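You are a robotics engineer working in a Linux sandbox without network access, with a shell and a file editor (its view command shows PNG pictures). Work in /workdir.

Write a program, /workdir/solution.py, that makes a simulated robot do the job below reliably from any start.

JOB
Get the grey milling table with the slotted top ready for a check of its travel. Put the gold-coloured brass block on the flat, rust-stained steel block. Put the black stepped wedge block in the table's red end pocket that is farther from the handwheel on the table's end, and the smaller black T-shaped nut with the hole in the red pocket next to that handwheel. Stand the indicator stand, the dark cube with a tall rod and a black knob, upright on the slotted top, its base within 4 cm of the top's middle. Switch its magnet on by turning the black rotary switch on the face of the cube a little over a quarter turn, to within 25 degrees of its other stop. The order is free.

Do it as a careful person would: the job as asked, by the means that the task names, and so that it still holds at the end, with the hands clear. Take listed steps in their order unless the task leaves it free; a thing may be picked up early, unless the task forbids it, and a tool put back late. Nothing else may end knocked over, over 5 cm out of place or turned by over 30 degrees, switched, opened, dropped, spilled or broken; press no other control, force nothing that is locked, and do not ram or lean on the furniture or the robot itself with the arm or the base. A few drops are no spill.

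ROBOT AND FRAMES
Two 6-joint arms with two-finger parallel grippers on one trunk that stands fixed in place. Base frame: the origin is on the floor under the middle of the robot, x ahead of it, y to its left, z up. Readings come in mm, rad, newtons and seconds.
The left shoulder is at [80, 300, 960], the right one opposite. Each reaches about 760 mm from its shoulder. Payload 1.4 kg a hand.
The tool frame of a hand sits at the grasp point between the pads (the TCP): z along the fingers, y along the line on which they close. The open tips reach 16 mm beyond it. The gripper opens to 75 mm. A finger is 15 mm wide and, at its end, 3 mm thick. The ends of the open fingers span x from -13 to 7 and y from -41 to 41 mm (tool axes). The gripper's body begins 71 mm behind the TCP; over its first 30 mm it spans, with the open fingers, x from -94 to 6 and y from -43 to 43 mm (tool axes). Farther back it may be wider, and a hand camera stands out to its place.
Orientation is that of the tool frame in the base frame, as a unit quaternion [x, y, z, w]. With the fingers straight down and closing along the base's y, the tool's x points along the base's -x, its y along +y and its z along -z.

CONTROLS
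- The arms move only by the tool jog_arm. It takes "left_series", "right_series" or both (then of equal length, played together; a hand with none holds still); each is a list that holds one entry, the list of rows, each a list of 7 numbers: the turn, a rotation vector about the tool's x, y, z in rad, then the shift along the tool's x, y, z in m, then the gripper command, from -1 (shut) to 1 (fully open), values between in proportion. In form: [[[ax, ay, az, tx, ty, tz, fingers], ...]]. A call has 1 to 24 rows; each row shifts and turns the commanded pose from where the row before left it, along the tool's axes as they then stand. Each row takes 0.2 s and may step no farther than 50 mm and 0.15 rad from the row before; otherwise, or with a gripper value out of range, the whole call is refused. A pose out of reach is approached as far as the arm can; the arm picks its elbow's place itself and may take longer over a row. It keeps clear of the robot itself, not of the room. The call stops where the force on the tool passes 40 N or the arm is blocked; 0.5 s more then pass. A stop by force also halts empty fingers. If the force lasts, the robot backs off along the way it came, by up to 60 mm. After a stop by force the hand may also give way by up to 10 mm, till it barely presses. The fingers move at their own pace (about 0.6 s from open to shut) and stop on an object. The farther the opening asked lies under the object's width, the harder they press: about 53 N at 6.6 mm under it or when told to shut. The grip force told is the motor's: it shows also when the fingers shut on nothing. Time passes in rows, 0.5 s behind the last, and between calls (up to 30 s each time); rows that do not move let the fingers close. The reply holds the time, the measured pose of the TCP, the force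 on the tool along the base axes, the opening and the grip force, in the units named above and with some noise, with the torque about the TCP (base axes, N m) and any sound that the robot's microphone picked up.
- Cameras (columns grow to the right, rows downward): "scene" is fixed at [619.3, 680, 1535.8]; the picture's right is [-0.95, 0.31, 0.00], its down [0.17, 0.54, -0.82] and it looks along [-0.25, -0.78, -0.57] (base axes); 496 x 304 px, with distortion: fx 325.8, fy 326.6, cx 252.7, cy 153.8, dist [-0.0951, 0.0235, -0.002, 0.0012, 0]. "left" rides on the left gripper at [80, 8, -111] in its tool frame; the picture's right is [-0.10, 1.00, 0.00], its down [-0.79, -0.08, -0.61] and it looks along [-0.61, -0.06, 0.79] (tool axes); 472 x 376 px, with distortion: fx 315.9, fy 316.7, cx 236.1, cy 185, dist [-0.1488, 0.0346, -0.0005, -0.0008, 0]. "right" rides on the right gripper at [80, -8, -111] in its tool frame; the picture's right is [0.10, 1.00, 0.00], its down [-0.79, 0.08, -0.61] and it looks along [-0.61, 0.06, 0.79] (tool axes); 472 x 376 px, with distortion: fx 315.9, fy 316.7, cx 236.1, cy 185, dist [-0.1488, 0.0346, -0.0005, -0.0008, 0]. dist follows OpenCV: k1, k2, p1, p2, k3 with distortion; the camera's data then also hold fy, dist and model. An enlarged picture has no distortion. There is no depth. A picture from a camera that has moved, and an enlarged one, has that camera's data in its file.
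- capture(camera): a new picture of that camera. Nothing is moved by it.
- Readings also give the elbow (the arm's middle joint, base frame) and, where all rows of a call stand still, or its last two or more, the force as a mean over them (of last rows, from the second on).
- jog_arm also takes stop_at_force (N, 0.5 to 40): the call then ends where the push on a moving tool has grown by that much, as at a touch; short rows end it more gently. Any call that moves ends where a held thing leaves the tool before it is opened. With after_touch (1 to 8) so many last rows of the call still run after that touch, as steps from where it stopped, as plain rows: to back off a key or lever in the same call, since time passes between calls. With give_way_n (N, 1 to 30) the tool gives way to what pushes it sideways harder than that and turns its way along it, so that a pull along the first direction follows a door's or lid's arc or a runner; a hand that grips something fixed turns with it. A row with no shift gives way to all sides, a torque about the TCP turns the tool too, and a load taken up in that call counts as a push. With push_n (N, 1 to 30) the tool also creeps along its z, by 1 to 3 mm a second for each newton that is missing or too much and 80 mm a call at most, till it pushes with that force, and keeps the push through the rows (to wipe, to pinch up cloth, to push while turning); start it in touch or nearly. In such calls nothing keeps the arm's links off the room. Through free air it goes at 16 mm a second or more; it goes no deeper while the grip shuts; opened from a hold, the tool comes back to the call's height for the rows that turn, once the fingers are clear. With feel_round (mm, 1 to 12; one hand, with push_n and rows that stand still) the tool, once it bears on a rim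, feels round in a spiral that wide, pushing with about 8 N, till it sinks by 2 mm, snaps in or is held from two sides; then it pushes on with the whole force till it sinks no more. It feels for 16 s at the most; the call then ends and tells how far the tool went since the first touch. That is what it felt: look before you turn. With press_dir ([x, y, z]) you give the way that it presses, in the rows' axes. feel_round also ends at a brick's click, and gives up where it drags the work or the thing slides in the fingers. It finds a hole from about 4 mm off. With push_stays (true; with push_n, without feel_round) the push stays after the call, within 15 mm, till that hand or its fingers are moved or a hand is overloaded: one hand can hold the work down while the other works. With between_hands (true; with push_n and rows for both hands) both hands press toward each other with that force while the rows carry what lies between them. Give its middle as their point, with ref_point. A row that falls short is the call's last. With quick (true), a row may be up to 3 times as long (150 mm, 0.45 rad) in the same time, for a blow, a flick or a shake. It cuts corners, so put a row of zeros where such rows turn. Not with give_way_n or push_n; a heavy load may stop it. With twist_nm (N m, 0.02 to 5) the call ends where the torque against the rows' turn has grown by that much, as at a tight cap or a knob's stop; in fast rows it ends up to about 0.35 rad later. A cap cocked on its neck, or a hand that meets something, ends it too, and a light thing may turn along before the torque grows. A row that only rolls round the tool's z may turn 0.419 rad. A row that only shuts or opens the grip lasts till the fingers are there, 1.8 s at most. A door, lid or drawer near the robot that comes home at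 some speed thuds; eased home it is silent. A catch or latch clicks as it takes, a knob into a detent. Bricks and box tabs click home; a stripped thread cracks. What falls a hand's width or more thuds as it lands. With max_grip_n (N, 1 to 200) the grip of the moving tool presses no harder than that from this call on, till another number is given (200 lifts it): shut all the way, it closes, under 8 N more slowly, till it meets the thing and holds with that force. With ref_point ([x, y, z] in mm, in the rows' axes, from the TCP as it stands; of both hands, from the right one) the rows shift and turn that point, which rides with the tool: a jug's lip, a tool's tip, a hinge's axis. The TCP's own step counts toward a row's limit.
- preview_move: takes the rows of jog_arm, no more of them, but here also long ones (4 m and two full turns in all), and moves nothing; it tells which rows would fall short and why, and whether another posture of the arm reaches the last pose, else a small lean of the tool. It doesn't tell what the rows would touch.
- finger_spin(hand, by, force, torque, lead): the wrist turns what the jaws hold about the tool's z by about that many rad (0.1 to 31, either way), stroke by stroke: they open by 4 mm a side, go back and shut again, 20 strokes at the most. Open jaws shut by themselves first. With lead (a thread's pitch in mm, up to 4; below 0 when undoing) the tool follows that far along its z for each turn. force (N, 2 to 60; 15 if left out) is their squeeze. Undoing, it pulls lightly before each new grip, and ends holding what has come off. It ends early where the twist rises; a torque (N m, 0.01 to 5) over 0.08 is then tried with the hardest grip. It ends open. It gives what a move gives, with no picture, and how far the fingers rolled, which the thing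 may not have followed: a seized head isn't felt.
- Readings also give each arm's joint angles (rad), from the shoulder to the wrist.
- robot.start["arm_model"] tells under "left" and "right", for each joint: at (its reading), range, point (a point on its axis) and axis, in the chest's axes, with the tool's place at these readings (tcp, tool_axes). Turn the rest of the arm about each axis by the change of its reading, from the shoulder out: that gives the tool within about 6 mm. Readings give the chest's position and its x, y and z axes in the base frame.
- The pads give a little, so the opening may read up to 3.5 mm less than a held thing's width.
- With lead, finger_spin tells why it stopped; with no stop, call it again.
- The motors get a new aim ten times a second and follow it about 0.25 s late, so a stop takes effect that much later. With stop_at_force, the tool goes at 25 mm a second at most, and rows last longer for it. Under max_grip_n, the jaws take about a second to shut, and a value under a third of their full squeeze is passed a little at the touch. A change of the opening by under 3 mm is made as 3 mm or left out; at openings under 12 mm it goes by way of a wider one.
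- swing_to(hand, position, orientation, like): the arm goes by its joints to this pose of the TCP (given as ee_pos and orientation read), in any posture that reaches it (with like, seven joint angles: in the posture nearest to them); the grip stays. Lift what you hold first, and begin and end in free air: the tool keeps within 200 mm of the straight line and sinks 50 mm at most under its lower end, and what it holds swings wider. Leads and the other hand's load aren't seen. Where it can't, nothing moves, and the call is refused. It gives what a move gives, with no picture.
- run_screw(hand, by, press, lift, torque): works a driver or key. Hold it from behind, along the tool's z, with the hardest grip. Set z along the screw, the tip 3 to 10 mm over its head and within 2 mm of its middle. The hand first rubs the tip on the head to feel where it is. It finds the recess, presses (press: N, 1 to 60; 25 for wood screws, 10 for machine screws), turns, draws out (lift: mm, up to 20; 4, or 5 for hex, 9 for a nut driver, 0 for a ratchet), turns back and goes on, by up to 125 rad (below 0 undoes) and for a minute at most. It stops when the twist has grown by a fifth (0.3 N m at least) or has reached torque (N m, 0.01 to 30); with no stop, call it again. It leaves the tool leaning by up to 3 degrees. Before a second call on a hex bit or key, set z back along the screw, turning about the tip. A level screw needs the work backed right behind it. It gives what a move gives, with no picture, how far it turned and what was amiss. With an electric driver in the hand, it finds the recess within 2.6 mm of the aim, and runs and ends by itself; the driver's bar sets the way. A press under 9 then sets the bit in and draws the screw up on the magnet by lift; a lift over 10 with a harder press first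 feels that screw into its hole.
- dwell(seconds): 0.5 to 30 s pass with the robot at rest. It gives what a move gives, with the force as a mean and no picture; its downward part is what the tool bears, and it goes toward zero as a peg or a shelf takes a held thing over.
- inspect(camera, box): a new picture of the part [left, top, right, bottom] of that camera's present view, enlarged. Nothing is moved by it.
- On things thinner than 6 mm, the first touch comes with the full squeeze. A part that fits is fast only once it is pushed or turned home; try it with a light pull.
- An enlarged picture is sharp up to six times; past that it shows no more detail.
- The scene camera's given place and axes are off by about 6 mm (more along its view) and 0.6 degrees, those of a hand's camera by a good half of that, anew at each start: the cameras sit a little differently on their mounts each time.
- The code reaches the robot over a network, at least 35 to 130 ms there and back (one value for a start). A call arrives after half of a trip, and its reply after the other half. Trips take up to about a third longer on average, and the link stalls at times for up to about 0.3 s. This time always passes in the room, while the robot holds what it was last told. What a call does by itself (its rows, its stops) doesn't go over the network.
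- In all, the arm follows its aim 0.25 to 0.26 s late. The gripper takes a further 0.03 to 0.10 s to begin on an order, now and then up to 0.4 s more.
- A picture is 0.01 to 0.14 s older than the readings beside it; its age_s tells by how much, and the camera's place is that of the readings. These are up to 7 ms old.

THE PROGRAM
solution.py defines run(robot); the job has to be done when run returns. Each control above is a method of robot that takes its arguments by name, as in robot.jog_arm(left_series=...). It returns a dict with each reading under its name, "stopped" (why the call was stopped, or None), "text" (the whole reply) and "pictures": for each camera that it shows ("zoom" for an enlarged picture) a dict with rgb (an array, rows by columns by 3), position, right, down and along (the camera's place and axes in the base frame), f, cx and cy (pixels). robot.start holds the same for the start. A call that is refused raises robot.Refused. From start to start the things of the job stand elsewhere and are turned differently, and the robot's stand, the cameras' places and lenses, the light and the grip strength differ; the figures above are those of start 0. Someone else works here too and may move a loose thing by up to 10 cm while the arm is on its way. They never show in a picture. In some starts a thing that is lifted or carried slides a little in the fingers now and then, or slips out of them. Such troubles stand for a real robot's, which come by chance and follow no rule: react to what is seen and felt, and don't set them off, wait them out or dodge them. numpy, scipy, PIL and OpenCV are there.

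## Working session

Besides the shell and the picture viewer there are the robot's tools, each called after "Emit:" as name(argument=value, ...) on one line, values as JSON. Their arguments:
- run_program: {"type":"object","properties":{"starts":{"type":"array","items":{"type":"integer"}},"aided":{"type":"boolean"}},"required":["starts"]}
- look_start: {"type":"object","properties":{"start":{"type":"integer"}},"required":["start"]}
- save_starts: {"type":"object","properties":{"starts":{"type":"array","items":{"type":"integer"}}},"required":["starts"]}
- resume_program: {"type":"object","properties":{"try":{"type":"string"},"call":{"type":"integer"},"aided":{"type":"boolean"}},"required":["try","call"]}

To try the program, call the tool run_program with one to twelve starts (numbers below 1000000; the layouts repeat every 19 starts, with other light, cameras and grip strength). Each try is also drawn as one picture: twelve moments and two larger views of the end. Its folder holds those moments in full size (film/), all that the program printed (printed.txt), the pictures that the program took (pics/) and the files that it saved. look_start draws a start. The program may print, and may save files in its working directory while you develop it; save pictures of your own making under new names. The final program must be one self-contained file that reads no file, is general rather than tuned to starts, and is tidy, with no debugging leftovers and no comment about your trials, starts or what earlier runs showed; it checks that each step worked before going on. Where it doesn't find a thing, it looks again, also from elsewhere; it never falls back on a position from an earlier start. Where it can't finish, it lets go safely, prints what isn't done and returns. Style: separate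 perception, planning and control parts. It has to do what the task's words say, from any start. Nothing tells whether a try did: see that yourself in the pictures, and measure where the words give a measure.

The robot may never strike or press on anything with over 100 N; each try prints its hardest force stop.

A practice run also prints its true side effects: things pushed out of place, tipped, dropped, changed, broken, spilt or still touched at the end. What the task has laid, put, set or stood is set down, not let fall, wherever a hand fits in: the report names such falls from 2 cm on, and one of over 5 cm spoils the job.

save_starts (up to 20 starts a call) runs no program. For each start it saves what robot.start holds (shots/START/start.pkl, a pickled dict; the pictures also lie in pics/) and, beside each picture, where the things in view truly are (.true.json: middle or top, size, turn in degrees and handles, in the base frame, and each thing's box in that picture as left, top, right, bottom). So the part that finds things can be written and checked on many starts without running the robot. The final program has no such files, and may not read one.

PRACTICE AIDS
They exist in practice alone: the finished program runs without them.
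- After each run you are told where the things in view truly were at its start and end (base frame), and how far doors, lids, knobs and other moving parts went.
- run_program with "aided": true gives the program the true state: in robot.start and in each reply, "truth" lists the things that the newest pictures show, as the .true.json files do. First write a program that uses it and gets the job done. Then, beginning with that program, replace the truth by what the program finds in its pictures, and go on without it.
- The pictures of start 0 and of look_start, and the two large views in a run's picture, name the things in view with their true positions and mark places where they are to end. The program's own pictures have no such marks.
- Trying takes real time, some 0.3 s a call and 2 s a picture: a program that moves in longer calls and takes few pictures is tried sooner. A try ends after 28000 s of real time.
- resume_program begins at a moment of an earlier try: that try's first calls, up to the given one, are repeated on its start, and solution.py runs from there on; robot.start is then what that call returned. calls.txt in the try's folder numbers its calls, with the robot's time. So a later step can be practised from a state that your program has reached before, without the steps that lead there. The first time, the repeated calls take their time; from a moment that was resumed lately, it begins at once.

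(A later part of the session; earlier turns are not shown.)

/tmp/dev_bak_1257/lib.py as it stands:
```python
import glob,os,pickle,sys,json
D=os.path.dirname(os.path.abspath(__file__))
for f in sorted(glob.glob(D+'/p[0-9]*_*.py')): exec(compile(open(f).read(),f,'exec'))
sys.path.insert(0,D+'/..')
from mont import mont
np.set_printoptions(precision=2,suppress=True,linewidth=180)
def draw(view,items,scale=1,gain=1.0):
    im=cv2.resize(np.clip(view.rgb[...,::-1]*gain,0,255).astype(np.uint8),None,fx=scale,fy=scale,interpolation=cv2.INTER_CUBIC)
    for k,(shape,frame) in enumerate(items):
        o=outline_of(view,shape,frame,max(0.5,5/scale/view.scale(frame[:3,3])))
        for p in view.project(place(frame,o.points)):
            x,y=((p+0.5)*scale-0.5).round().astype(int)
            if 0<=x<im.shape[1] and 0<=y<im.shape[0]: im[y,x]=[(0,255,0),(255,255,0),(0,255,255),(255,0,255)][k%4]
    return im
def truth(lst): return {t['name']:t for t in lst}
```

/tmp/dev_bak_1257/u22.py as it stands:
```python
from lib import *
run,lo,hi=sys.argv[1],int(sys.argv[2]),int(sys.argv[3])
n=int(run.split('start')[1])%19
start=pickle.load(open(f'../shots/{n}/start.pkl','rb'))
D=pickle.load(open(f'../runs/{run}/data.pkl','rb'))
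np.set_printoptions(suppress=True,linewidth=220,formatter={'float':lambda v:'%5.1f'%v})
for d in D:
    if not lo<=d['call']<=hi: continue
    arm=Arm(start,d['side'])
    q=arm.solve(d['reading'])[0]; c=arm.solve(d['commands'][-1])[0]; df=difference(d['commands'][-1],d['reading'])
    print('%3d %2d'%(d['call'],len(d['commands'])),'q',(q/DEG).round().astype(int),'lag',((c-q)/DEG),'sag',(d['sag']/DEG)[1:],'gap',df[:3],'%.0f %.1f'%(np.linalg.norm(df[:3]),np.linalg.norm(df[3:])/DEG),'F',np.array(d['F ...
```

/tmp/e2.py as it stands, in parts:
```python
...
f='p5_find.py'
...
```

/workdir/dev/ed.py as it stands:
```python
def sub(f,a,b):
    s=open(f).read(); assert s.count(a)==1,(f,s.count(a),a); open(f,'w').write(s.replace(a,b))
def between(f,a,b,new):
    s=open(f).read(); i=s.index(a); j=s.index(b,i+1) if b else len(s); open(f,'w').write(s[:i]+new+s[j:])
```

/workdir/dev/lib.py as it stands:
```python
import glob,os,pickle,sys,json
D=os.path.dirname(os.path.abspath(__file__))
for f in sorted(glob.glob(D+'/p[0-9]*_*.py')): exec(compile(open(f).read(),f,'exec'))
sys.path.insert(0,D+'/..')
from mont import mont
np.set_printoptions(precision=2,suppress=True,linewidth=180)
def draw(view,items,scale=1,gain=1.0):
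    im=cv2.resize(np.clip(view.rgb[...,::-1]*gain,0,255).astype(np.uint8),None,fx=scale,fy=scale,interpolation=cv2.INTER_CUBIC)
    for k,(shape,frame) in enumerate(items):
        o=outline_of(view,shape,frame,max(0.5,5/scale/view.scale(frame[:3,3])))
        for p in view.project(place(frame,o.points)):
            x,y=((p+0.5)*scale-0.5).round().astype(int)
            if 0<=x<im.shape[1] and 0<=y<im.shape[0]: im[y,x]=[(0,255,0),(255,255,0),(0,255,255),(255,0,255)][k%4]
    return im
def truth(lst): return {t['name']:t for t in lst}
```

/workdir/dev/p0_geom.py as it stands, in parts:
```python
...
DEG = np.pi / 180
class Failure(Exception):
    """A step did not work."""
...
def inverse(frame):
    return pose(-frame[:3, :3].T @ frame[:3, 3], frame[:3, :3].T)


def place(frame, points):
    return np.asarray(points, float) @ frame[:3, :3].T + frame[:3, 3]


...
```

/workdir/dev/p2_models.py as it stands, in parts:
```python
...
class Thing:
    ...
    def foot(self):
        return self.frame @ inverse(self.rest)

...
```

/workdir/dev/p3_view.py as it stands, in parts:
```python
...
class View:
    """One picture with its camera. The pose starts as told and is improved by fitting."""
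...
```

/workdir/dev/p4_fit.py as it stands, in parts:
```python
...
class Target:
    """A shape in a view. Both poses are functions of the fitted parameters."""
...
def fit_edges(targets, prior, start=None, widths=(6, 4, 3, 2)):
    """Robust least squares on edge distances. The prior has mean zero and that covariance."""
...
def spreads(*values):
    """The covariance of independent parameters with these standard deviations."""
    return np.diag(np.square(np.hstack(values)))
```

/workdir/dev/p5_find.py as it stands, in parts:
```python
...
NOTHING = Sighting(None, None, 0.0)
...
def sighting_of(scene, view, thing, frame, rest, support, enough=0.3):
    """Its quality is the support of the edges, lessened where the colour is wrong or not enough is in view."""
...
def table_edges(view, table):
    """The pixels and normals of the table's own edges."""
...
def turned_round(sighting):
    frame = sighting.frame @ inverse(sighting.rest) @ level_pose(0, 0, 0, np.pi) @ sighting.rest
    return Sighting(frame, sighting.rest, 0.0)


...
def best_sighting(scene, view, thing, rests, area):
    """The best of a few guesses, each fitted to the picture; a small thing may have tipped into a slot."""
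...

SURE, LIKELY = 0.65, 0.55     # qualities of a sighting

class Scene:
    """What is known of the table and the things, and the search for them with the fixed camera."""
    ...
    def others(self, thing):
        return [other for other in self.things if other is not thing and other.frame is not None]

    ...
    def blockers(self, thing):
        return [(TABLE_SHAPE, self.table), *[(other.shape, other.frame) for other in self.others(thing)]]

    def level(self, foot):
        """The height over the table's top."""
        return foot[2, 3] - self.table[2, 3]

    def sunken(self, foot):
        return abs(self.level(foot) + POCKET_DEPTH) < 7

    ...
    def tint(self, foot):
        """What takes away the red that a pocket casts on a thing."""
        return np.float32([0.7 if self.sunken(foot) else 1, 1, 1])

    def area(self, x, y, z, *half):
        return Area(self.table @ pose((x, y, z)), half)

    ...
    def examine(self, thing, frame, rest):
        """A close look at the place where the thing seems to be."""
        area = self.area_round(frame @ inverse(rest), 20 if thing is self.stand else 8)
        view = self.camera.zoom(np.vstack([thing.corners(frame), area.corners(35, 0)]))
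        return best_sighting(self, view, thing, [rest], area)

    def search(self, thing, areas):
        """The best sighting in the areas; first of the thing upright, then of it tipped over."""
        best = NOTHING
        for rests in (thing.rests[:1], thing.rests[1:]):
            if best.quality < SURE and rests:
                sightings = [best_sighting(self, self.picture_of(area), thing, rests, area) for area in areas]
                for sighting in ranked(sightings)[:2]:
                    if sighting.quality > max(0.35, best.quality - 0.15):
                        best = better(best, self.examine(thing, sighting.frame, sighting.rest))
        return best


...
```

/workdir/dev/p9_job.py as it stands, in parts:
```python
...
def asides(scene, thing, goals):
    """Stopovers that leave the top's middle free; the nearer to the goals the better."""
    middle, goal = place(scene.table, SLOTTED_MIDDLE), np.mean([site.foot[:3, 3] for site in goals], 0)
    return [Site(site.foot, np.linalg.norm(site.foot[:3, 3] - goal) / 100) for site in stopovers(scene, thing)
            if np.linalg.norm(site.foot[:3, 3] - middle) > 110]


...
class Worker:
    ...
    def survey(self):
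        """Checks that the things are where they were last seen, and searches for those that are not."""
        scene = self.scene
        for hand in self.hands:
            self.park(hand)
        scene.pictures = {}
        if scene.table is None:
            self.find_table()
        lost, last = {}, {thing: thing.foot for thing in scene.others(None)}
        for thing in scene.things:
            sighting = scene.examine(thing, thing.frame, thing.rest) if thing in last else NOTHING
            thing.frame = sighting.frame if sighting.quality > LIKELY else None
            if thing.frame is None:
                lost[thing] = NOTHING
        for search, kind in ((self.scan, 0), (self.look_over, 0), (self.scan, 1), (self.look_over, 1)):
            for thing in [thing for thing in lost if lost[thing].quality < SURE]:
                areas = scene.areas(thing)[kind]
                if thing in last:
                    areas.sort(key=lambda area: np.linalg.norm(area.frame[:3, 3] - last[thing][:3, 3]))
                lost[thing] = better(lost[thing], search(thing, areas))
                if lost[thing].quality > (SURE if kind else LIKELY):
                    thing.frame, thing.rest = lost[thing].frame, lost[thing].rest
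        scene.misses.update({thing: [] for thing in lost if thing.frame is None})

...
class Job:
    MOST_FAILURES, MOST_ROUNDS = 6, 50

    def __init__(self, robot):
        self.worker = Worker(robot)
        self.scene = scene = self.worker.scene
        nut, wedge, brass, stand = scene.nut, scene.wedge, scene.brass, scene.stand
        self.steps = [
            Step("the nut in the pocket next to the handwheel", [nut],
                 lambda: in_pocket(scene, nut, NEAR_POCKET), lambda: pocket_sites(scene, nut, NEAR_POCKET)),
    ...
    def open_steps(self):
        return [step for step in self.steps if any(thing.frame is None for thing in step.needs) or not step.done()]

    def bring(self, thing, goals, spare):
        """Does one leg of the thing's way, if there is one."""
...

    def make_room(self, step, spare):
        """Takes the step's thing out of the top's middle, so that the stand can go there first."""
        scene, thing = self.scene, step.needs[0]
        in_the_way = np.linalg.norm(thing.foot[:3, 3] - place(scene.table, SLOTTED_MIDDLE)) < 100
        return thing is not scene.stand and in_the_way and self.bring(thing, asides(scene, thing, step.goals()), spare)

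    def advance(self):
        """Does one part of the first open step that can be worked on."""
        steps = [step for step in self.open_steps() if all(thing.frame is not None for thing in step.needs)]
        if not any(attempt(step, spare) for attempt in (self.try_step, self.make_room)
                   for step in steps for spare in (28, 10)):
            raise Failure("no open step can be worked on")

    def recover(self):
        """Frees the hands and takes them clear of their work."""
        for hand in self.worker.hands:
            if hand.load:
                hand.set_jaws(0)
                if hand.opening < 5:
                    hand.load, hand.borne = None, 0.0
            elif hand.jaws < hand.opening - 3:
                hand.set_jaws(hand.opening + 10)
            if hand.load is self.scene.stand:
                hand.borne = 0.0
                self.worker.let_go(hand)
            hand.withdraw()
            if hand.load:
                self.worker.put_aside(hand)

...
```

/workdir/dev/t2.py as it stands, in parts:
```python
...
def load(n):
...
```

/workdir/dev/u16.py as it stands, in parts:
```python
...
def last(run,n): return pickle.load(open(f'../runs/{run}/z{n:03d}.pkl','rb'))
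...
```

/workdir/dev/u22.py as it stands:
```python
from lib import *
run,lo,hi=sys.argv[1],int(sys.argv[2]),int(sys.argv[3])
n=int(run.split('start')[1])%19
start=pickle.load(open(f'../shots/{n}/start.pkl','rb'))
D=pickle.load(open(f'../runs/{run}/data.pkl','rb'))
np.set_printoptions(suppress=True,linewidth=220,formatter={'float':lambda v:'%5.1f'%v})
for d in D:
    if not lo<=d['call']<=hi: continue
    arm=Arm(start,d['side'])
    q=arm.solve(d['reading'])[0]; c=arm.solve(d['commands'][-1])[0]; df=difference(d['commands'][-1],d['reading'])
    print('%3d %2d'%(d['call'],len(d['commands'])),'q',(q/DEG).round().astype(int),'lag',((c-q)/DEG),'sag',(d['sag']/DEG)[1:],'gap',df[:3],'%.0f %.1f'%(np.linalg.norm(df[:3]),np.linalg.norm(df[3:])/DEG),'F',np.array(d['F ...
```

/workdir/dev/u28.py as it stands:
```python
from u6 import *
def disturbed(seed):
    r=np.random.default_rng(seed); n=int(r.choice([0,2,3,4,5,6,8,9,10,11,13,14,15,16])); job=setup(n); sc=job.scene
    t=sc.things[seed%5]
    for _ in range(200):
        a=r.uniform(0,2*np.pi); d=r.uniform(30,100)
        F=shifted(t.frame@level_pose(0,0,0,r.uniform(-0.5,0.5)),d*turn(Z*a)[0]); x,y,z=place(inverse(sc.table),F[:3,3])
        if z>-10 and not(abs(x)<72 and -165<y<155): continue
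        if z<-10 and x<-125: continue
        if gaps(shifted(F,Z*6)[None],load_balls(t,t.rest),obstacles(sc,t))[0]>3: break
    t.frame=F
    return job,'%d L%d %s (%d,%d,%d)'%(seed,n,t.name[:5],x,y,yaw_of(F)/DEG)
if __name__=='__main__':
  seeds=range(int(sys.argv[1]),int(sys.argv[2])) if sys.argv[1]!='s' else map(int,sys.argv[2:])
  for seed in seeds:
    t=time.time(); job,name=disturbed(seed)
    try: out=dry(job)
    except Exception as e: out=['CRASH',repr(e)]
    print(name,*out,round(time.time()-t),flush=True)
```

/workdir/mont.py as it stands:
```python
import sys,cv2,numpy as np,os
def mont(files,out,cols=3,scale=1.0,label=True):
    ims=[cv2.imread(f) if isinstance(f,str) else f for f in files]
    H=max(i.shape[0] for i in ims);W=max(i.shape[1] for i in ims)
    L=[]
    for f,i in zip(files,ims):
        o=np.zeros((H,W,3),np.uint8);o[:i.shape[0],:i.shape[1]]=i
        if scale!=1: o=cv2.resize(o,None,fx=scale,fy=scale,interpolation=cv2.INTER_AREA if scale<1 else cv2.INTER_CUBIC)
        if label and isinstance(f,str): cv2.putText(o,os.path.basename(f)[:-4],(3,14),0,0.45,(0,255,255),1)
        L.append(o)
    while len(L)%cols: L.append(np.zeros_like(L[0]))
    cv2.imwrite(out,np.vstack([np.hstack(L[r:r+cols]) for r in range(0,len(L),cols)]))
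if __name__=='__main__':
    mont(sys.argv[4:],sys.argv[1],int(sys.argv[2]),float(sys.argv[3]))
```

Emit:
run_program(starts=[3,28,19,2], aided=true)

```text
start 3: the program ran to its end; ended at 290 s after 124 calls; force stops 0; side effects: none; picture: runs/018_start3/film.png
truly, at the start (base frame, mm): brass block middle [498.0, 21.0, 990.0], turned 12.0 degrees; steel block middle [429.0, 276.0, 890.0], turned -94.0 degrees; step block middle [504.0, -98.0, 992.0], turned -84.0 degrees; left red pocket top [529.0, 70.0, 961.0], turned -90.0 degrees; T-slot nut middle [456.0, -206.0, 984.0], turned -23.0 degrees; right red pocket top [528.0, -318.0, 961.0], turned -90.0 degrees; magnetic indicator stand middle [563.0, 152.0, 992.0], turned -146.0 degrees; slotted table top top [528.0, -128.0, 977.0], turned -90.0 degrees; magnet switch middle [543.0, 182.0, 906.0], turned to 0.0 degrees (shut 0.0, open 100.0); right wing screw middle [427.0, -166.0, 946.0], turned to 0.0 degrees (shut 0.0, open 180.0); front handwheel middle [361.0, -114.0, 911.0], turned to -2.2 degrees (shut 0.0, open 360.0); front handwheel grip middle [318.0, -84.0, 898.0], turned to -0.3 degrees (shut 0.0, open 360.0); end handwheel middle [528.0, -403.0, 954.0], turned to 0.4 degrees (shut 0.0, open 360.0); left wing screw middle [427.0, -75.0, 946.0], turned to 0.0 degrees (shut 0.0, open 180.0); cross slide table middle [507.0, -120.0, 905.0], turned -90.0 degrees; slotted table middle [528.0, -137.0, 960.0], slid to -0.0 (shut -95.0, open 115.0)
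truly, at the end (base frame, mm): brass block middle [429.0, 278.0, 912.0], turned 161.0 degrees; steel block middle [429.0, 276.0, 890.0], turned -94.0 degrees; step block middle [529.0, 71.0, 976.0], turned -90.0 degrees; left red pocket top [529.0, 70.0, 961.0], turned -90.0 degrees; T-slot nut middle [530.0, -321.0, 968.0], turned 0.0 degrees; right red pocket top [528.0, -318.0, 961.0], turned -90.0 degrees; magnetic indicator stand middle [528.0, -136.0, 1090.0], turned -132.0 degrees; slotted table top top [528.0, -128.0, 977.0], turned -90.0 degrees; magnet switch middle [502.0, -111.0, 1003.0], turned to 99.7 degrees (shut 0.0, open 100.0); end handwheel middle [528.0, -403.0, 954.0], turned to 0.5 degrees (shut 0.0, open 360.0); end handwheel grip middle [546.0, -447.0, 927.0], turned to -0.0 degrees (shut 0.0, open 360.0); right wing screw middle [427.0, -166.0, 946.0], turned to 0.0 degrees (shut 0.0, open 180.0); front handwheel middle [361.0, -114.0, 911.0], turned to -2.3 degrees (shut 0.0, open 360.0); front handwheel grip middle [318.0, -84.0, 898.0], turned to -0.3 degrees (shut 0.0, open 360.0)
truly, parts that move: magnet switch turns from 0 (shut) to 100 (open) degrees: 0 at the start, 0 to 99.7 on the way, 99.7 at the end; right wing screw turns from 0 (shut) to 180 (open) degrees: 0 at the start, 0 to 0 on the way, 0 at the end; front handwheel turns from 0 (shut) to 360 (open) degrees: -2.2 at the start, -2.3 to -2.2 on the way, -2.3 at the end; front handwheel grip turns from 0 (shut) to 360 (open) degrees: -0.3 at the start, -0.3 to -0.3 on the way, -0.3 at the end; end handwheel turns from 0 (shut) to 360 (open) degrees: 0.4 at the start, 0.4 to 0.5 on the way, 0.5 at the end; left wing screw turns from 0 (shut) to 180 (open) degrees: 0 at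 the start, 0 to 0 on the way, 0 at the end; slotted table slides from -95 (shut) to 115 (open) mm: -0 at the start, -0 to -0 on the way, -0 at the end; end handwheel grip turns from 0 (shut) to 360 (open) degrees: -0 at the start, -0 to -0 on the way, -0 at the end

start 28: the program ran to its end; ended at 289 s after 134 calls; force stops 0; side effects: none; picture: runs/018_start28/film.png
truly, at the start (base frame, mm): brass block middle [602.0, -39.0, 990.0], turned 65.0 degrees; steel block middle [454.0, 108.0, 890.0], turned -83.0 degrees; step block middle [603.0, -241.0, 992.0], turned -108.0 degrees; left red pocket top [578.0, 19.0, 961.0], turned -90.0 degrees; T-slot nut middle [600.0, -318.0, 984.0], turned 17.0 degrees; right red pocket top [578.0, -369.0, 961.0], turned -90.0 degrees; magnetic indicator stand middle [614.0, 164.0, 992.0], turned 39.0 degrees; slotted table top top [578.0, -178.0, 977.0], turned -90.0 degrees; magnet switch middle [637.0, 136.0, 906.0], turned to 0.0 degrees (shut 0.0, open 100.0); front handwheel middle [411.0, -164.0, 911.0], turned to -1.6 degrees (shut 0.0, open 360.0); front handwheel grip middle [367.0, -134.0, 898.0], turned to -0.4 degrees (shut 0.0, open 360.0); stand arm middle [603.0, 172.0, 985.0], turned to -0.0 degrees (shut 0.0, open 360.0); stand clamp middle [614.0, 164.0, 1012.0], slid to -0.0 (shut -10.0, open 75.0); cross slide table middle [556.0, -170.0, 905.0], turned -90.0 degrees; clamp knob middle [635.0, 184.0, 1012.0], turned to 180.0 degrees (shut 0.0, open 180.0); slotted table middle [578.0, -187.0, 960.0], slid to -0.0 (shut -95.0, open 115.0)
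truly, at the end (base frame, mm): brass block middle [455.0, 108.0, 912.0], turned 23.0 degrees; steel block middle [454.0, 108.0, 890.0], turned -83.0 degrees; step block middle [528.0, 21.0, 976.0], turned -20.0 degrees; left red pocket top [578.0, 19.0, 961.0], turned -90.0 degrees; T-slot nut middle [580.0, -371.0, 968.0], turned 0.0 degrees; right red pocket top [578.0, -369.0, 961.0], turned -90.0 degrees; magnetic indicator stand middle [563.0, -166.0, 1090.0], turned -51.0 degrees; slotted table top top [578.0, -178.0, 977.0], turned -90.0 degrees; end handwheel middle [578.0, -453.0, 954.0], turned to 0.7 degrees (shut 0.0, open 360.0); front handwheel middle [411.0, -164.0, 911.0], turned to -1.7 degrees (shut 0.0, open 360.0); front handwheel grip middle [367.0, -134.0, 898.0], turned to -0.4 degrees (shut 0.0, open 360.0); end handwheel grip middle [596.0, -497.0, 927.0], turned to 0.1 degrees (shut 0.0, open 360.0)
truly, parts that move: magnet switch turns from 0 (shut) to 100 (open) degrees: 0 at the start, 0 to 99.4 on the way, 99.4 at the end; front handwheel turns from 0 (shut) to 360 (open) degrees: -1.6 at the start, -1.7 to -1.6 on the way, -1.7 at the end; front handwheel grip turns from 0 (shut) to 360 (open) degrees: -0.4 at the start, -0.4 to -0.4 on the way, -0.4 at the end; stand arm turns from 0 (shut) to 360 (open) degrees: -0 at the start, -0 to -0 on the way, -0 at the end; stand clamp slides from -10 (shut) to 75 (open) mm: -0 at the start, -0.3 to -0 on the way, -0.3 at the end; clamp knob turns from 0 (shut) to 180 (open) degrees: 180 at the start, 180 to 180 on the way, 180 at the end; slotted table slides from -95 (shut) to 115 (open) mm: -0 at the start, -0 to -0 on the way, -0 at the end; saddle slides from -25 (shut) to 75 (open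) mm: -0 at the start, -0 to -0 on the way, -0 at the end

start 19: the program ran to its end; ended at 349 s after 151 calls; force stops 0; side effects: none; picture: runs/018_start19/film.png
truly, at the start (base frame, mm): brass block middle [500.0, -30.0, 990.0], turned -90.0 degrees; steel block middle [430.0, 170.0, 890.0], turned -90.0 degrees; step block middle [500.0, -130.0, 992.0], turned -88.0 degrees; left red pocket top [529.0, 70.0, 961.0], turned -90.0 degrees; T-slot nut middle [500.0, -220.0, 984.0], turned -90.0 degrees; right red pocket top [528.0, -318.0, 961.0], turned -90.0 degrees; magnetic indicator stand middle [550.0, 230.0, 992.0], turned -90.0 degrees; slotted table top top [529.0, -128.0, 977.0], turned -90.0 degrees; front handwheel middle [361.0, -114.0, 911.0], turned to -1.4 degrees (shut 0.0, open 360.0); front handwheel grip middle [318.0, -84.0, 898.0], turned to -0.3 degrees (shut 0.0, open 360.0); end handwheel middle [528.0, -403.0, 954.0], turned to 0.4 degrees (shut 0.0, open 360.0); cross slide table middle [507.0, -120.0, 905.0], turned -90.0 degrees; stand arm middle [563.0, 234.0, 985.0], turned to -0.0 degrees (shut 0.0, open 360.0); stand clamp middle [550.0, 230.0, 1012.0], slid to -0.0 (shut -10.0, open 75.0); slotted table middle [529.0, -137.0, 960.0], slid to -0.0 (shut -95.0, open 115.0); saddle middle [528.0, -120.0, 931.0], slid to -0.0 (shut -25.0, open 75.0)
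truly, at the end (base frame, mm): brass block middle [430.0, 169.0, 912.0], turned -179.0 degrees; steel block middle [430.0, 170.0, 890.0], turned -90.0 degrees; step block middle [480.0, 70.0, 976.0], turned -9.0 degrees; left red pocket top [529.0, 70.0, 961.0], turned -90.0 degrees; T-slot nut middle [531.0, -322.0, 968.0], turned -180.0 degrees; right red pocket top [528.0, -318.0, 961.0], turned -90.0 degrees; magnetic indicator stand middle [527.0, -132.0, 1090.0], turned -90.0 degrees; slotted table top top [529.0, -128.0, 977.0], turned -90.0 degrees; magnet switch middle [491.0, -131.0, 1003.0], turned to 99.2 degrees (shut 0.0, open 100.0); end handwheel middle [528.0, -403.0, 954.0], turned to 0.5 degrees (shut 0.0, open 360.0); end handwheel grip middle [546.0, -447.0, 927.0], turned to -0.0 degrees (shut 0.0, open 360.0); front handwheel middle [361.0, -114.0, 911.0], turned to -1.6 degrees (shut 0.0, open 360.0)
truly, parts that move: front handwheel turns from 0 (shut) to 360 (open) degrees: -1.4 at the start, -1.6 to -1.4 on the way, -1.6 at the end; front handwheel grip turns from 0 (shut) to 360 (open) degrees: -0.3 at the start, -0.3 to -0.3 on the way, -0.3 at the end; end handwheel turns from 0 (shut) to 360 (open) degrees: 0.4 at the start, 0.4 to 0.5 on the way, 0.5 at the end; stand arm turns from 0 (shut) to 360 (open) degrees: -0 at the start, -0 to -0 on the way, -0 at the end; stand clamp slides from -10 (shut) to 75 (open) mm: -0 at the start, -0.2 to -0 on the way, -0.2 at the end; slotted table slides from -95 (shut) to 115 (open) mm: -0 at the start, -0 to -0 on the way, -0 at the end; saddle slides from -25 (shut) to 75 (open) mm: -0 at the start, -0 to -0 on the way, -0 at the end; magnet switch turns from 0 (shut) to 100 (open) degrees: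 0 at the start, 0 to 99.2 on the way, 99.2 at the end

start 2: the program ran to its end; ended at 482 s after 219 calls; force stops 0; side effects: none; picture: runs/018_start2/film.png
truly, at the start (base frame, mm): brass block middle [637.0, -167.0, 990.0], turned -28.0 degrees; steel block middle [453.0, 83.0, 890.0], turned 162.0 degrees; step block middle [551.0, -260.0, 992.0], turned -128.0 degrees; left red pocket top [578.0, -81.0, 961.0], turned -90.0 degrees; T-slot nut middle [549.0, -412.0, 984.0], turned 37.0 degrees; right red pocket top [578.0, -469.0, 961.0], turned -90.0 degrees; magnetic indicator stand middle [582.0, 148.0, 992.0], turned -31.0 degrees; slotted table top top [578.0, -278.0, 977.0], turned -90.0 degrees; magnet switch middle [564.0, 117.0, 906.0], turned to 0.0 degrees (shut 0.0, open 100.0); front handwheel grip middle [367.0, -234.0, 898.0], turned to -0.4 degrees (shut 0.0, open 360.0); front handwheel middle [411.0, -264.0, 911.0], turned to -1.6 degrees (shut 0.0, open 360.0); stand arm middle [586.0, 161.0, 985.0], turned to -0.0 degrees (shut 0.0, open 360.0); cross slide table middle [556.0, -270.0, 905.0], turned -90.0 degrees; stand clamp middle [582.0, 148.0, 1012.0], slid to -0.0 (shut -10.0, open 75.0); saddle middle [578.0, -270.0, 931.0], slid to -0.0 (shut -25.0, open 75.0); slotted table middle [578.0, -287.0, 960.0], slid to -0.0 (shut -95.0, open 115.0)
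truly, at the end (base frame, mm): brass block middle [448.0, 82.0, 912.0], turned 58.0 degrees; steel block middle [453.0, 83.0, 890.0], turned 162.0 degrees; step block middle [576.0, -81.0, 976.0], turned -180.0 degrees; left red pocket top [578.0, -81.0, 961.0], turned -90.0 degrees; T-slot nut middle [583.0, -469.0, 968.0], turned 0.0 degrees; right red pocket top [578.0, -469.0, 961.0], turned -90.0 degrees; magnetic indicator stand middle [579.0, -273.0, 1090.0], turned -109.0 degrees; magnet switch middle [545.0, -261.0, 1003.0], turned to 99.6 degrees (shut 0.0, open 100.0); stand clamp middle [579.0, -273.0, 1108.0], slid to -0.6 (shut -10.0, open 75.0); stand arm middle [593.0, -273.0, 1081.0], turned to -0.0 degrees (shut 0.0, open 360.0); clamp knob middle [572.0, -301.0, 1108.0], turned to 180.0 degrees (shut 0.0, open 180.0); slotted table middle [578.0, -287.0, 960.0], slid to -0.0 (shut -95.0, open 115.0); saddle middle [578.0, -270.0, 931.0], slid to -0.0 (shut -25.0, open 75.0); front handwheel middle [411.0, -264.0, 911.0], turned to -1.8 degrees (shut 0.0, open 360.0); cross slide table middle [556.0, -270.0, 905.0], turned -90.0 degrees; front handwheel grip middle [367.0, -234.0, 898.0], turned to -0.4 degrees (shut 0.0, open 360.0)
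truly, parts that move: magnet switch turns from 0 (shut) to 100 (open) degrees: 0 at the start, 0 to 99.6 on the way, 99.6 at the end; front handwheel grip turns from 0 (shut) to 360 (open) degrees: -0.4 at the start, -0.4 to -0.4 on the way, -0.4 at the end; front handwheel turns from 0 (shut) to 360 (open) degrees: -1.6 at the start, -1.8 to -1.6 on the way, -1.8 at the end; stand arm turns from 0 (shut) to 360 (open) degrees: -0 at the start, -0 to -0 on the way, -0 at the end; stand clamp slides from -10 (shut) to 75 (open) mm: -0 at the start, -0.6 to -0 on the way, -0.6 at the end; saddle slides from -25 (shut) to 75 (open) mm: -0 at the start, -0 to -0 on the way, -0 at the end; slotted table slides from -95 (shut) to 115 (open) mm: -0 at the start, -0 to -0 on the way, -0 at the end; end handwheel turns from 0 (shut) to 360 (open) degrees: 0.7 at the start, 0.7 to 0.7 on the way, 0.7 at the end
Looking anew: a move of the right hand failed (stopped in row 5 (right hand): the held thing left the tool; the commanded pose is now the measured one).
Looking anew: a move of the right hand failed (stopped in row 5 (right hand): the held thing left the tool; the commanded pose is now the measured one).
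```

```bash
cd /workdir/dev; grep -n "FAILURE\|survey\|plan\|SOUND\|SLID\|switch" ../runs/018_start2/log.txt | cut -c1-200; wc -l /tmp/mc1.txt; grep -E "FAIL|CRASH" /tmp/mc1.txt | cut -c1-220
```

```text
9:[24 155s] survey [('indic', (4, 422, -97, -32)), ('steel', (-125, 358, -97, 162)), ('brass', (58, 107, 0, 153)), ('wedge', (-27, 15, 0, -128)), ('T-nut', (-29, -137, 0, 37))]
10:[24 157s] plan T-nut right cost 5.4 width 11.6 low 8 skew 0 tilt 42 head 51 to [   0. -196.  -16.] 0 goal
17:[28 172s] plan T-nut right cost 5.6 width 11.6 low 8 skew 0 tilt 45 head 51 to [   0. -196.  -16.] 0 goal
44:[45 244s] plan wedge block right cost 6.1 width 25 low 2.5 skew 0 tilt 45 head 48 to [ -0. 192. -16.] -180 goal
73:[64 329s] plan brass block right cost 10.4 width 50 low 2.5 skew 12 tilt 51 head -40 to [-125.   357.7  -77.2] -123 goal
101:[81 423s] plan indicator stand right cost 5.3 width 12 low 2.5 skew 0 tilt 85 head -2 to [-0. -4.  0.] -110 goal
115:[90 485s] FAILURE Failure a move of the right hand failed (stopped in row 5 (right hand): the held thing left the tool; the commanded pose is now the measured one)
130:[115 644s] survey [('indic', (7, 423, -97, -32)), ('steel', (-125, 358, -97, 162)), ('brass', (-129, 356, -77, 58)), ('wedge', (-2, 193, -16, 179)), ('T-nut', (4, -195, -16, 179))]
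131:[115 648s] plan indicator stand right cost 5.3 width 12 low 2.5 skew 0 tilt 85 head -2 to [-0. -4.  0.] -110 goal
147:[126 689s] FAILURE Failure a move of the right hand failed (stopped in row 5 (right hand): the held thing left the tool; the commanded pose is now the measured one)
162:[151 820s] survey [('indic', (5, 421, -97, -32)), ('steel', (-125, 358, -97, 162)), ('brass', (-129, 356, -77, 58)), ('wedge', (-2, 194, -16, 179)), ('T-nut', (4, -195, -16, 179))]
163:[151 822s] plan indicator stand right cost 5.3 width 12 low 2.5 skew 0 tilt 85 head -2 to [-0. -4.  0.] -110 goal
194:[183 1051s] survey [('indic', (1, 2, 0, -109)), ('steel', (-125, 358, -97, 162)), ('brass', (-129, 356, -77, 58)), ('wedge', (-2, 193, -16, 179)), ('T-nut', (4, -195, -16, 179))]
195:[183 1051s] == turn_switch
199:[185 1060s]   switch -1 [ 0.2  0.3 -0. ] 0.74 truth 0.0
203:[187 1065s]   switch -1 [0.2 0.5 0.1] 0.73 truth 0.0
212:[196 1100s] SOUND ['heard: click']
219:[200 1116s]   switch 99 [0.  0.  0.1] 0.60 truth 99.2
233:[219 1260s] survey [('indic', (1, 2, 0, -108)), ('steel', (-125, 358, -97, 162)), ('brass', (-129, 356, -77, 58)), ('wedge', (-2, 194, -16, 179)), ('T-nut', (4, -195, -16, 179))]
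131 /tmp/mc1.txt
21 L5 steel (-37,212,-174) T-n:r22/t39>(-26,-130,60) T-n:r12/t42>(0,-196,0) wed:r25/t60>(-48,192,10) ind:l12/t85>(0,-4,-80) sw:r bra:l50/t63>(-26,130,100) FAIL no open step can be worked on ['brass block'] 67
28 L11 wedge (71,-34,172) T-n:r22/t35>(-48,-196,10) bra:r50/t28>(-99,356,40) ind:r12/t75>(0,-4,-110) sw:r FAIL no open step can be worked on ['wedge block'] 27
81 L0 steel (-76,202,-83) T-n:r22/t27>(-26,-130,-120) T-n:r12/t35>(0,-196,180) wed:r17/t48>(-48,192,-10) ind:l12/t85>(0,-4,-80) sw:r FAIL no open step can be worked on ['brass block'] 58
```

```bash
cd /workdir/dev; sed -n '101,194p' ../runs/018_start2/log.txt | grep -v "camera NO" | cut -c1-170; python3 u22.py 018_start2 89 91; sed -n '88,92p' ../runs/018_start2/calls.txt | cut -c1-300
```

```text
[81 423s] plan indicator stand right cost 5.3 width 12 low 2.5 skew 0 tilt 85 head -2 to [-0. -4.  0.] -110 goal
[81 423s] == take
[82 429s]     r 11 at [ 555.7  123.5 1078.4] miss [-1.6  0.3  1.4] [0.1 0.1 0.3] trim [0. 0. 0. 0. 0. 0.] open 39.6
[83 431s]   thing indicator stand 0.68 (0.84) 132 cam [-0.3 -1.  -0.8] [-0.2 -0.1 -0. ] moved [0.2 0.4 0.1] [0.  0.  0.2] err [ 0.5 -0.6  1. ] -1 tilt 0
[84 434s]     r 5 at [ 582.2  143.4 1070.6] miss [-0.4 -0.   4.2] [ 0.3 -0.1  0. ] trim [0. 0. 0. 0. 0. 0.] open 39.6
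[85 436s]   thing indicator stand 0.78 (0.79) 180 cam [-1.4  0.8 -0.5] [-0. -0.  0.] moved [ 0.8 -0.5  0.1] [ 0.   0.  -0.1] err [ 1.4 -1.1  1. ] -1 tilt 0
[86 440s]     r 3 at [ 582.9  142.1 1065. ] miss [-0.5 -0.8  4.6] [ 0.5 -0.2  0. ] trim [0. 0. 0. 0. 0. 0.] open 39.6
[87 442s]     r 1 at [ 582.9  142.2 1057.4] miss [-0.5 -0.6 -3.1] [-0.4  0.6 -0. ] trim [ 0.   0.4 -0.1  0.1  0.  -0.1] open 39.6
[88 444s]     r 1 at [ 583.2  143.3 1061.5] miss [-0.1  0.5  1. ] [ 0.3 -0.3  0.1] trim [ 0.   0.3 -0.1 -0.2  0.1 -0.2] open 39.6
[89 447s]     r 1 at [ 583.3  143.2 1061.4] miss [-0.   0.4  0.9] [ 0.2 -0.2 -0.1] trim [ 0.   0.3 -0.1 -0.2  0.1 -0.2] open 11.2
[89 447s] == heave
[90 485s] STOPPED stopped in row 5 (right hand): the held thing left the tool; the commanded pose is now the measured one
[90 485s] FAILURE Failure a move of the right hand failed (stopped in row 5 (right hand): the held thing left the tool; the commanded pose is now the measured one)
[91 487s]     r 1 at [ 566.2  126.8 1279. ] miss [-0.1  0.  -0. ] [-0. -0. -0.] trim [0. 0. 0. 0. 0. 0.] open 0.0
[93 506s]     r 36 at [ 188.9 -483.4 1049.9] miss [-0.1  0.9  0.9] [-0.  -0.5 -0.4] trim [0. 0. 0. 0. 0. 0.] open 74.9
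[94 507s]   examine steel block 0.88 [-125.1  357.8  -97.1] err [-0.1 -0.2 -0.1] -0 tilt 0
[95 511s]   examine brass block 0.89 [-129.4  355.8  -77. ] err [ 0.6 -1.2  0.5] 0 tilt 0
[96 515s]   examine wedge block 0.48 [ -2.3 193.4 -16.1] err [-0.3 -0.6 -0.1] 0 tilt 0
[97 518s]   examine T-nut 0.79 [   4.3 -194.8  -16. ] err [-0.7 -0.8  0. ] -1 tilt 0
[102 561s]   examine indicator stand 0.87 [  7.1 422.9 -96.9] err [ 0.1 -1.1  0.9] -1 tilt 0
[109 587s]   examine wedge block 0.50 [ -2.3 193.4 -16.1] err [-0.3 -0.6 -0.1] 0 tilt 0
[110 590s]   examine wedge block 0.49 [-114.1  343.7  -77. ] err [-112.1  149.7  -61. ] -35 tilt 0
[111 619s]   examine wedge block 0.52 [-100.9  334.4  -61. ] err [-111.7  148.1  -60. ] 149 tilt 0
[112 623s]   examine wedge block 0.46 [ 20.8 184.6  16. ] err [ 7.8 -9.6 17. ] -179 tilt 0
[112 623s] == look_over
[114 637s]     r 25 at [ 495.1 -137.2 1050.3] miss [-0.9  1.4 -1.1] [0.  0.1 0.2] trim [0. 0. 0. 0. 0. 0.] open 74.9
[115 640s]   camera OK 0.93 354 [ 0.7 -0.7  0.7] [ 0.  -0.1 -0.1] sd [1.5 1.6 1.6] [0.3 0.3 0.3]
[115 644s] survey [('indic', (7, 423, -97, -32)), ('steel', (-125, 358, -97, 162)), ('brass', (-129, 356, -77, 58)), ('wedge', (-2, 193, -16, 179)), ('T-nut', (4, -195, -
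[115 648s] plan indicator stand right cost 5.3 width 12 low 2.5 skew 0 tilt 85 head -2 to [-0. -4.  0.] -110 goal
[115 648s] == take
[116 660s]     r 14 at [ 557.1  125.1 1077.7] miss [-3.   0.9  0.7] [ 0.1 -0.   0.3] trim [0. 0. 0. 0. 0. 0.] open 39.9
[117 662s]   thing indicator stand 0.72 (0.86) 140 cam [-0.4 -0.3 -0.5] [-0.1 -0.   0. ] moved [0.2 0.1 0.1] [ 0.  0. -0.] err [ 0.3 -1.   0.9] -1 tilt 0
[118 664s]     r 1 at [ 560.2  125.2 1076. ] miss [ 0.   0.9 -1.1] [ 0.1 -0.  -0.1] trim [-0.1  0.4 -0.6  0.3  0.1 -0. ] open 39.9
[119 666s]     r 5 at [ 587.   143.5 1066.6] miss [ 1.7 -0.5  0.3] [ 0.2 -0.1 -0.4] trim [-0.1  0.4 -0.6  0.3  0.1 -0. ] open 39.9
[120 668s]   thing indicator stand 0.80 (0.80) 217 cam [-0.9  0.6 -0.6] [-0. -0. -0.] moved [ 0.5 -0.4  0.1] [0.  0.  0.4] err [ 0.8 -1.4  1. ] -1 tilt 0
[121 670s]     r 3 at [ 587.6  143.  1061.3] miss [ 1.7 -0.6  0.8] [ 0.2 -0.1 -0.1] trim [-0.1  0.4 -0.6  0.3  0.1 -0. ] open 39.9
[122 671s]     r 1 at [ 586.4  142.9 1057. ] miss [ 0.6 -0.7 -3.5] [-0.1  0.4  0. ] trim [-0.   0.3 -0.3  0.3  0.1 -0.1] open 39.9
[123 672s]     r 1 at [ 585.8  144.3 1057.7] miss [-0.   0.7 -2.7] [-0.3  0.3  0.2] trim [ 0.   0.2 -0.4  0.3  0.1 -0.2] open 39.9
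[124 672s]     r 1 at [ 586.4  143.2 1058.9] miss [ 0.6 -0.4 -1.6] [-0.  -0.  -0.3] trim [ 0.  -0.1 -0.2 -0.1  0.3 -0.1] open 39.9
[125 674s]     r 1 at [ 585.   144.7 1057.2] miss [-0.9  1.1 -3.2] [-0.1 -0.2  0. ] trim [ 0.  -0.1 -0.2 -0.1  0.3 -0.1] open 11.2
[125 674s] == heave
[126 689s] STOPPED stopped in row 5 (right hand): the held thing left the tool; the commanded pose is now the measured one
[126 689s] FAILURE Failure a move of the right hand failed (stopped in row 5 (right hand): the held thing left the tool; the commanded pose is now the measured one)
[127 691s]     r 1 at [ 559.7  123.6 1289.4] miss [-0.1 -0.5  1.6] [ 0.3 -0.2 -0.1] trim [0. 0. 0. 0. 0. 0.] open 0.0
[129 708s]     r 36 at [ 187.8 -482.5 1049.1] miss [-1.3  1.7  0.1] [-0.2 -0.5 -0.6] trim [0. 0. 0. 0. 0. 0.] open 74.9
[130 709s]   examine steel block 0.88 [-125.1  357.8  -97.1] err [-0.1 -0.2 -0.1] -0 tilt 0
[131 711s]   examine brass block 0.89 [-129.4  355.8  -77. ] err [ 0.6 -1.2  0.5] 0 tilt 0
[132 713s]   examine wedge block 0.50 [ -2.3 193.4 -16.1] err [-0.3 -0.6 -0.1] 0 tilt 0
[133 716s]   examine T-nut 0.78 [   4.4 -194.8  -16. ] err [-0.6 -0.8  0. ] -1 tilt 0
[138 765s]   examine indicator stand 0.85 [  5.  421.2 -96.9] err [ 0.  -0.8  0.8] -0 tilt 0
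[145 786s]   examine wedge block 0.48 [ -2.3 193.4 -16.1] err [-0.3 -0.6 -0.1] 0 tilt 0
[146 788s]   examine wedge block 0.40 [-108.8  349.7  -77. ] err [-106.8  155.7  -61. ] -63 tilt 0
[147 806s]   examine wedge block 0.52 [-100.8  334.3  -61. ] err [-111.7  148.1  -60. ] 149 tilt 0
[148 809s]   examine wedge block 0.45 [ 20.8 184.5  16. ] err [ 7.8 -9.6 17. ] -180 tilt 0
[148 809s] == look_over
[150 817s]     r 25 at [ 494.3 -138.  1050.6] miss [-1.7  0.6 -0.8] [ 0.1  0.2 -0.1] trim [0. 0. 0. 0. 0. 0.] open 74.9
[151 818s]   camera OK 0.93 360 [ 0.9 -0.9  0.7] [ 0.1 -0.2 -0.1] sd [1.5 1.6 1.6] [0.3 0.3 0.3]
[151 820s] survey [('indic', (5, 421, -97, -32)), ('steel', (-125, 358, -97, 162)), ('brass', (-129, 356, -77, 58)), ('wedge', (-2, 194, -16, 179)), ('T-nut', (4, -195, -
[151 822s] plan indicator stand right cost 5.3 width 12 low 2.5 skew 0 tilt 85 head -2 to [-0. -4.  0.] -110 goal
[151 822s] == take
[152 839s]     r 14 at [ 557.7  122.7 1077.4] miss [-0.2  0.1  0.4] [ 0.1 -0.1 -0.2] trim [0. 0. 0. 0. 0. 0.] open 39.9
[153 841s]   thing indicator stand 0.73 (0.84) 142 cam [ 0.2 -1.  -0.5] [-0.1 -0.  -0. ] moved [-0.1  0.4  0.1] [ 0.   0.  -0.1] err [-0.  -0.4  0.9] -0 tilt 0
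[154 846s]     r 5 at [ 583.6  143.1 1066.8] miss [0.6 0.5 0.5] [ 0.  -0.  -0.2] trim [0. 0. 0. 0. 0. 0.] open 39.9
[155 848s]   thing indicator stand 0.79 (0.79) 204 cam [-1.   0.8 -0.3] [ 0. -0. -0.] moved [ 0.7 -0.5  0. ] [0.  0.  0.3] err [ 0.6 -0.9  1. ] -0 tilt 0
[156 852s]     r 3 at [ 584.7  141.7 1062.7] miss [ 1.  -0.4  2.3] [ 0.2  0.  -0.2] trim [0. 0. 0. 0. 0. 0.] open 39.9
[157 853s]     r 1 at [ 583.5  141.5 1056.4] miss [-0.2 -0.6 -4. ] [-0.1  0.3  0.1] trim [ 0.  -0.   0.5 -0.3 -0.1 -0.1] open 39.9
[158 855s]     r 1 at [ 582.8  142.2 1057. ] miss [-0.8  0.2 -3.3] [-0.4  0.3  0.1] trim [ 0.1 -0.   0.2 -0.2 -0.  -0.2] open 39.9
[159 856s]     r 1 at [ 584.6  142.4 1065. ] miss [1.  0.4 4.6] [ 0.5 -0.7 -0.1] trim [ 0.  -0.   0.1 -0.3  0.1 -0.1] open 39.9
[160 859s]     r 1 at [ 584.8  142.5 1065.2] miss [1.1 0.4 4.8] [ 0.3 -0.6 -0.3] trim [ 0.  -0.   0.1 -0.3  0.1 -0.1] open 11.2
[160 859s] == heave
[161 951s]     r 20 at [ 580.9 -283.9 1161.5] miss [ 1.   0.5 -0.5] [-0.2 -0.2  0.1] trim [ 0.  -0.   0.1 -0.3  0.1 -0.1] open 11.2
[161 951s] == release
[162 955s]     r 1 at [ 581.2 -282.5 1161.2] miss [ 1.4  1.9 -0.8] [-0.3 -0.1  0.5] trim [0. 0. 0. 0. 0. 0.] open 40.3
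[163 959s]     r 8 at [ 558.2 -264.1 1176.5] miss [ 1.1  0.2 -2.3] [-0.1  0.3 -0.1] trim [0. 0. 0. 0. 0. 0.] open 40.3
[165 972s]     r 26 at [ 187.9 -483.1 1050.1] miss [-1.2  1.1  1.1] [-0.4 -0.3 -0.1] trim [0. 0. 0. 0. 0. 0.] open 74.9
[166 975s]   examine indicator stand 0.75 [0.8 1.5 0.1] err [-0.2 -0.5 -0.1] 0 tilt 0
[167 977s]   examine steel block 0.88 [-125.1  357.8  -97.1] err [-0.1 -0.2 -0.1] -0 tilt 0
[168 979s]   examine brass block 0.89 [-129.4  355.8  -77. ] err [ 0.6 -1.2  0.5] -0 tilt 0
[169 981s]   examine wedge block 0.49 [ -2.3 193.4 -16.1] err [-0.3 -0.6 -0.1] 0 tilt 0
[170 983s]   examine T-nut 0.76 [   4.4 -194.8  -16. ] err [-0.6 -0.8  0. ] -1 tilt 0
[177 1006s]   examine wedge block 0.42 [-108.   348.7  -77. ] err [-106.   154.7  -61. ] -63 tilt 0
[178 1009s]   examine wedge block 0.48 [ -2.3 193.4 -16.1] err [-0.3 -0.6 -0.1] 0 tilt 0
[179 1036s]   examine wedge block 0.53 [-100.9  334.4  -61. ] err [-111.7  148.2  -60. ] 149 tilt 0
[180 1038s]   examine wedge block 0.35 [ 14.8 -29.2  16. ] err [  20.1 -208.5   17. ] 77 tilt 0
[180 1038s] == look_over
[182 1048s]     r 25 at [ 494.8 -137.9 1050.1] miss [-1.1  0.7 -1.3] [-0.1 -0.   0.3] trim [0. 0. 0. 0. 0. 0.] open 74.9
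[183 1049s]   camera OK 0.93 358 [ 0.6 -0.8  0.5] [ 0.  -0.1 -0.1] sd [1.5 1.5 1.6] [0.3 0.3 0.3]
[183 1051s] survey [('indic', (1, 2, 0, -109)), ('steel', (-125, 358, -97, 162)), ('brass', (-129, 356, -77, 58)), ('wedge', (-2, 193, -16, 179)), ('T-nut', (4, -195, -16
 89  1 q [ 41  46  61 -11  94   1] lag [ -0.1   0.8  -0.1  -0.2  -0.1  -0.5] sag [  0.0   0.0   0.0   0.0   0.0] gap [  2.3   0.0  -8.6] 9 0.8 F [ -1.4  -0.9   0.1] T [ -0.2   0.1  -0.1]
 91  1 q [ 41  41  49 -24  94   1] lag [ -0.0   0.0  -0.0   0.0  -0.0   0.0] sag [ -0.0  -0.0  -0.0  -0.0   0.0] gap [  0.1   0.0   0.0] 0 0.0 F [ -0.1   0.4  -0.2] T [ -0.0   0.0  -0.0]
88 174.6 s jog_arm
89 176.0 s jog_arm
90 187.7 s jog_arm
91 188.4 s jog_arm
92 194.4 s jog_arm
```

```bash
cd /workdir/dev; python3 - <<'EOF'
from lib import *
R='../runs/018_start2/'
tb=pickle.load(open(R+'table.pkl','rb'))
sc=Scene(None); sc.table=tb['table']; t=sc.wedge; t.rest=np.eye(4); ims=[]
for n,t,c in (('z096',sc.wedge,(-2,193,-16)),('z166',sc.stand,(1,2,0))):
    d=pickle.load(open(R+n+'.pkl','rb')); v=View(d['pic']); v.pose=d['pose']; t.rest=np.eye(4)
    s=best_sighting(sc,v,t,t.rests[:1],sc.area(*c,8,8)); print(s.quality); ims.append(draw(v,[(t.shape,s.frame)],1,1.5))
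    for kind in ('dark','any'):
      for g in (s,turned_round(s)):
        v.pose=d['pose']; tg=Target(v,t.shape,partial(moved,g.frame),lambda _:d['pose'],kind,t.clear,sc.blockers(t),table_edges(v,sc.table)); f=fit_edges([tg],spreads(4,4,0.7,8*DEG),widths=(4,3,2))
        print(n,kind,f.support,f.counts,sighting_of(sc,v,t,tg.frame(f.parameters),t.rest,1.0).quality)
mont(ims,'../v/a.png',2)
EOF
```

```text
0.48410868880522356
z096 dark [np.float64(0.7796894982569349)] [143] 0.62127316
z096 dark [np.float64(0.18845115387089711)] [204] 0.46895692
z096 any [np.float64(0.7514166904130819)] [143] 0.62114227
z096 any [np.float64(0.19940676106582142)] [204] 0.46907294
0.7466556124052901
z166 dark [np.float64(0.5243245462996076)] [405] 1.0
z166 dark [np.float64(0.379381192800872)] [497] 1.0
z166 any [np.float64(0.7469052123053912)] [405] 1.0
z166 any [np.float64(0.5670396965826189)] [498] 1.0
```

View /workdir/v/a.png

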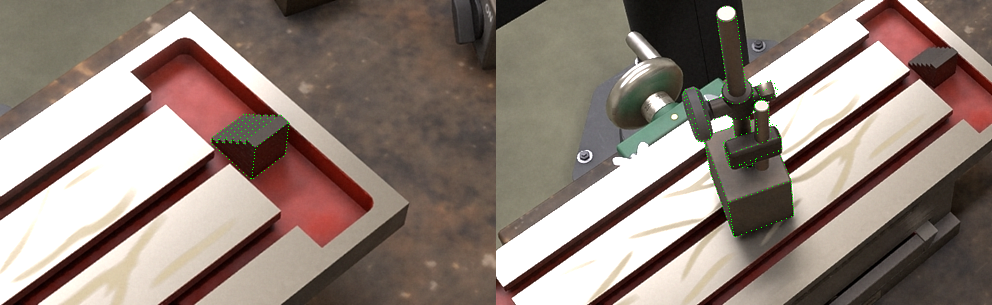

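```bash
cd /workdir/dev; cat > /tmp/e4.py <<'EOF'
from ed import *
f='p5_find.py'
sub(f,"SURE, LIKELY = 0.65, 0.55     # qualities of a sighting","SURE, LIKELY, FAINT = 0.65, 0.55, 0.35     # qualities of a sighting")
sub(f,"0.7 if self.sunken(foot)","0.6 if self.sunken(foot)")
sub(f,"max(0.35, best.quality - 0.15)","max(FAINT, best.quality - 0.15)")
sub(f,'''    def search(self, thing, areas):''','''    def confirm(self, thing):
        """Forgets the thing's pose unless it still is about there; a faint sighting has to agree closely."""
        sighting = self.examine(thing, thing.frame, thing.rest)
        if sighting.quality > LIKELY:
            thing.frame = sighting.frame
        elif sighting.quality < FAINT or np.linalg.norm(sighting.frame[:3, 3] - thing.frame[:3, 3]) > 4:
            thing.frame = None

    def search(self, thing, areas):''')
f='p9_job.py'
between(f,'        lost, last = {}','        for search, kind in','''        last = {thing: thing.foot for thing in scene.others(None)}
        for thing in last:
            scene.confirm(thing)
        lost = {thing: NOTHING for thing in scene.things if thing.frame is None}
''')
between(f,'    def make_room(self','    def recover(self):','''    def make_room(self, step, spare):
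        """Takes the step's thing away from the top's middle, so that the stand can go there first."""
        scene, thing = self.scene, step.needs[0]
        near = abs(place(inverse(scene.table), thing.foot[:3, 3])[1]) < 100 and abs(scene.level(thing.foot)) < 5
        return near and self.bring(thing, asides(scene, thing, step.goals()), spare)

    def advance(self):
        """Does one part of the first open step that can be worked on; the stand comes last."""
        steps = [step for step in self.open_steps() if all(thing.frame is not None for thing in step.needs)]
        early = [step for step in steps if step.needs[0] is not self.scene.stand]
        attempts = [*[partial(attempt, step) for attempt in (self.try_step, self.make_room) for step in early],
                    *[partial(self.try_step, step) for step in steps[len(early):]]]
        if not any(attempt(spare) for attempt in attempts for spare in (28, 10)):
            raise Failure("no open step can be worked on")

''')
sub(f,'MOST_FAILURES, MOST_ROUNDS = 6, 50','MOST_FAILURES, MOST_ROUNDS = 12, 60')
EOF
PYTHONPATH=. python3 /tmp/e4.py; grep -E "FAIL|CRASH" /tmp/mc1.txt | tail -n +4 | cut -c1-220; pkill -f u28.py; timeout 400 python3 u28.py s 28 ; timeout 150 python3 u6.py 11; ./mk.sh x_debug.py;  OMP_NUM_THREADS=1 nohup python3 u28.py 150 450 > /tmp/mc2.txt 2>&1 &
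```

```text
138 L11 wedge (36,49,176) T-n:r22/t35>(-48,-196,10) bra:r50/t28>(-99,356,40) ind:r12/t75>(0,-4,-110) sw:r FAIL no open step can be worked on ['wedge block'] 26
28 L11 wedge (71,-34,172) T-n:r22/t35>(-48,-196,10) bra:r50/t28>(-99,356,40) wed:r25/t39>(-26,130,160) ind:r12/t75>(0,-4,-100) wed:r25/t35>(0,192,180) sw:r 41
11 T-n:r22/t35>(-48,-196,10) bra:r50/t28>(-99,356,40) wed:r25/t35>(-26,130,160) ind:r12/t75>(0,-4,-100) wed:r25/t35>(0,192,180) sw:r 41
```

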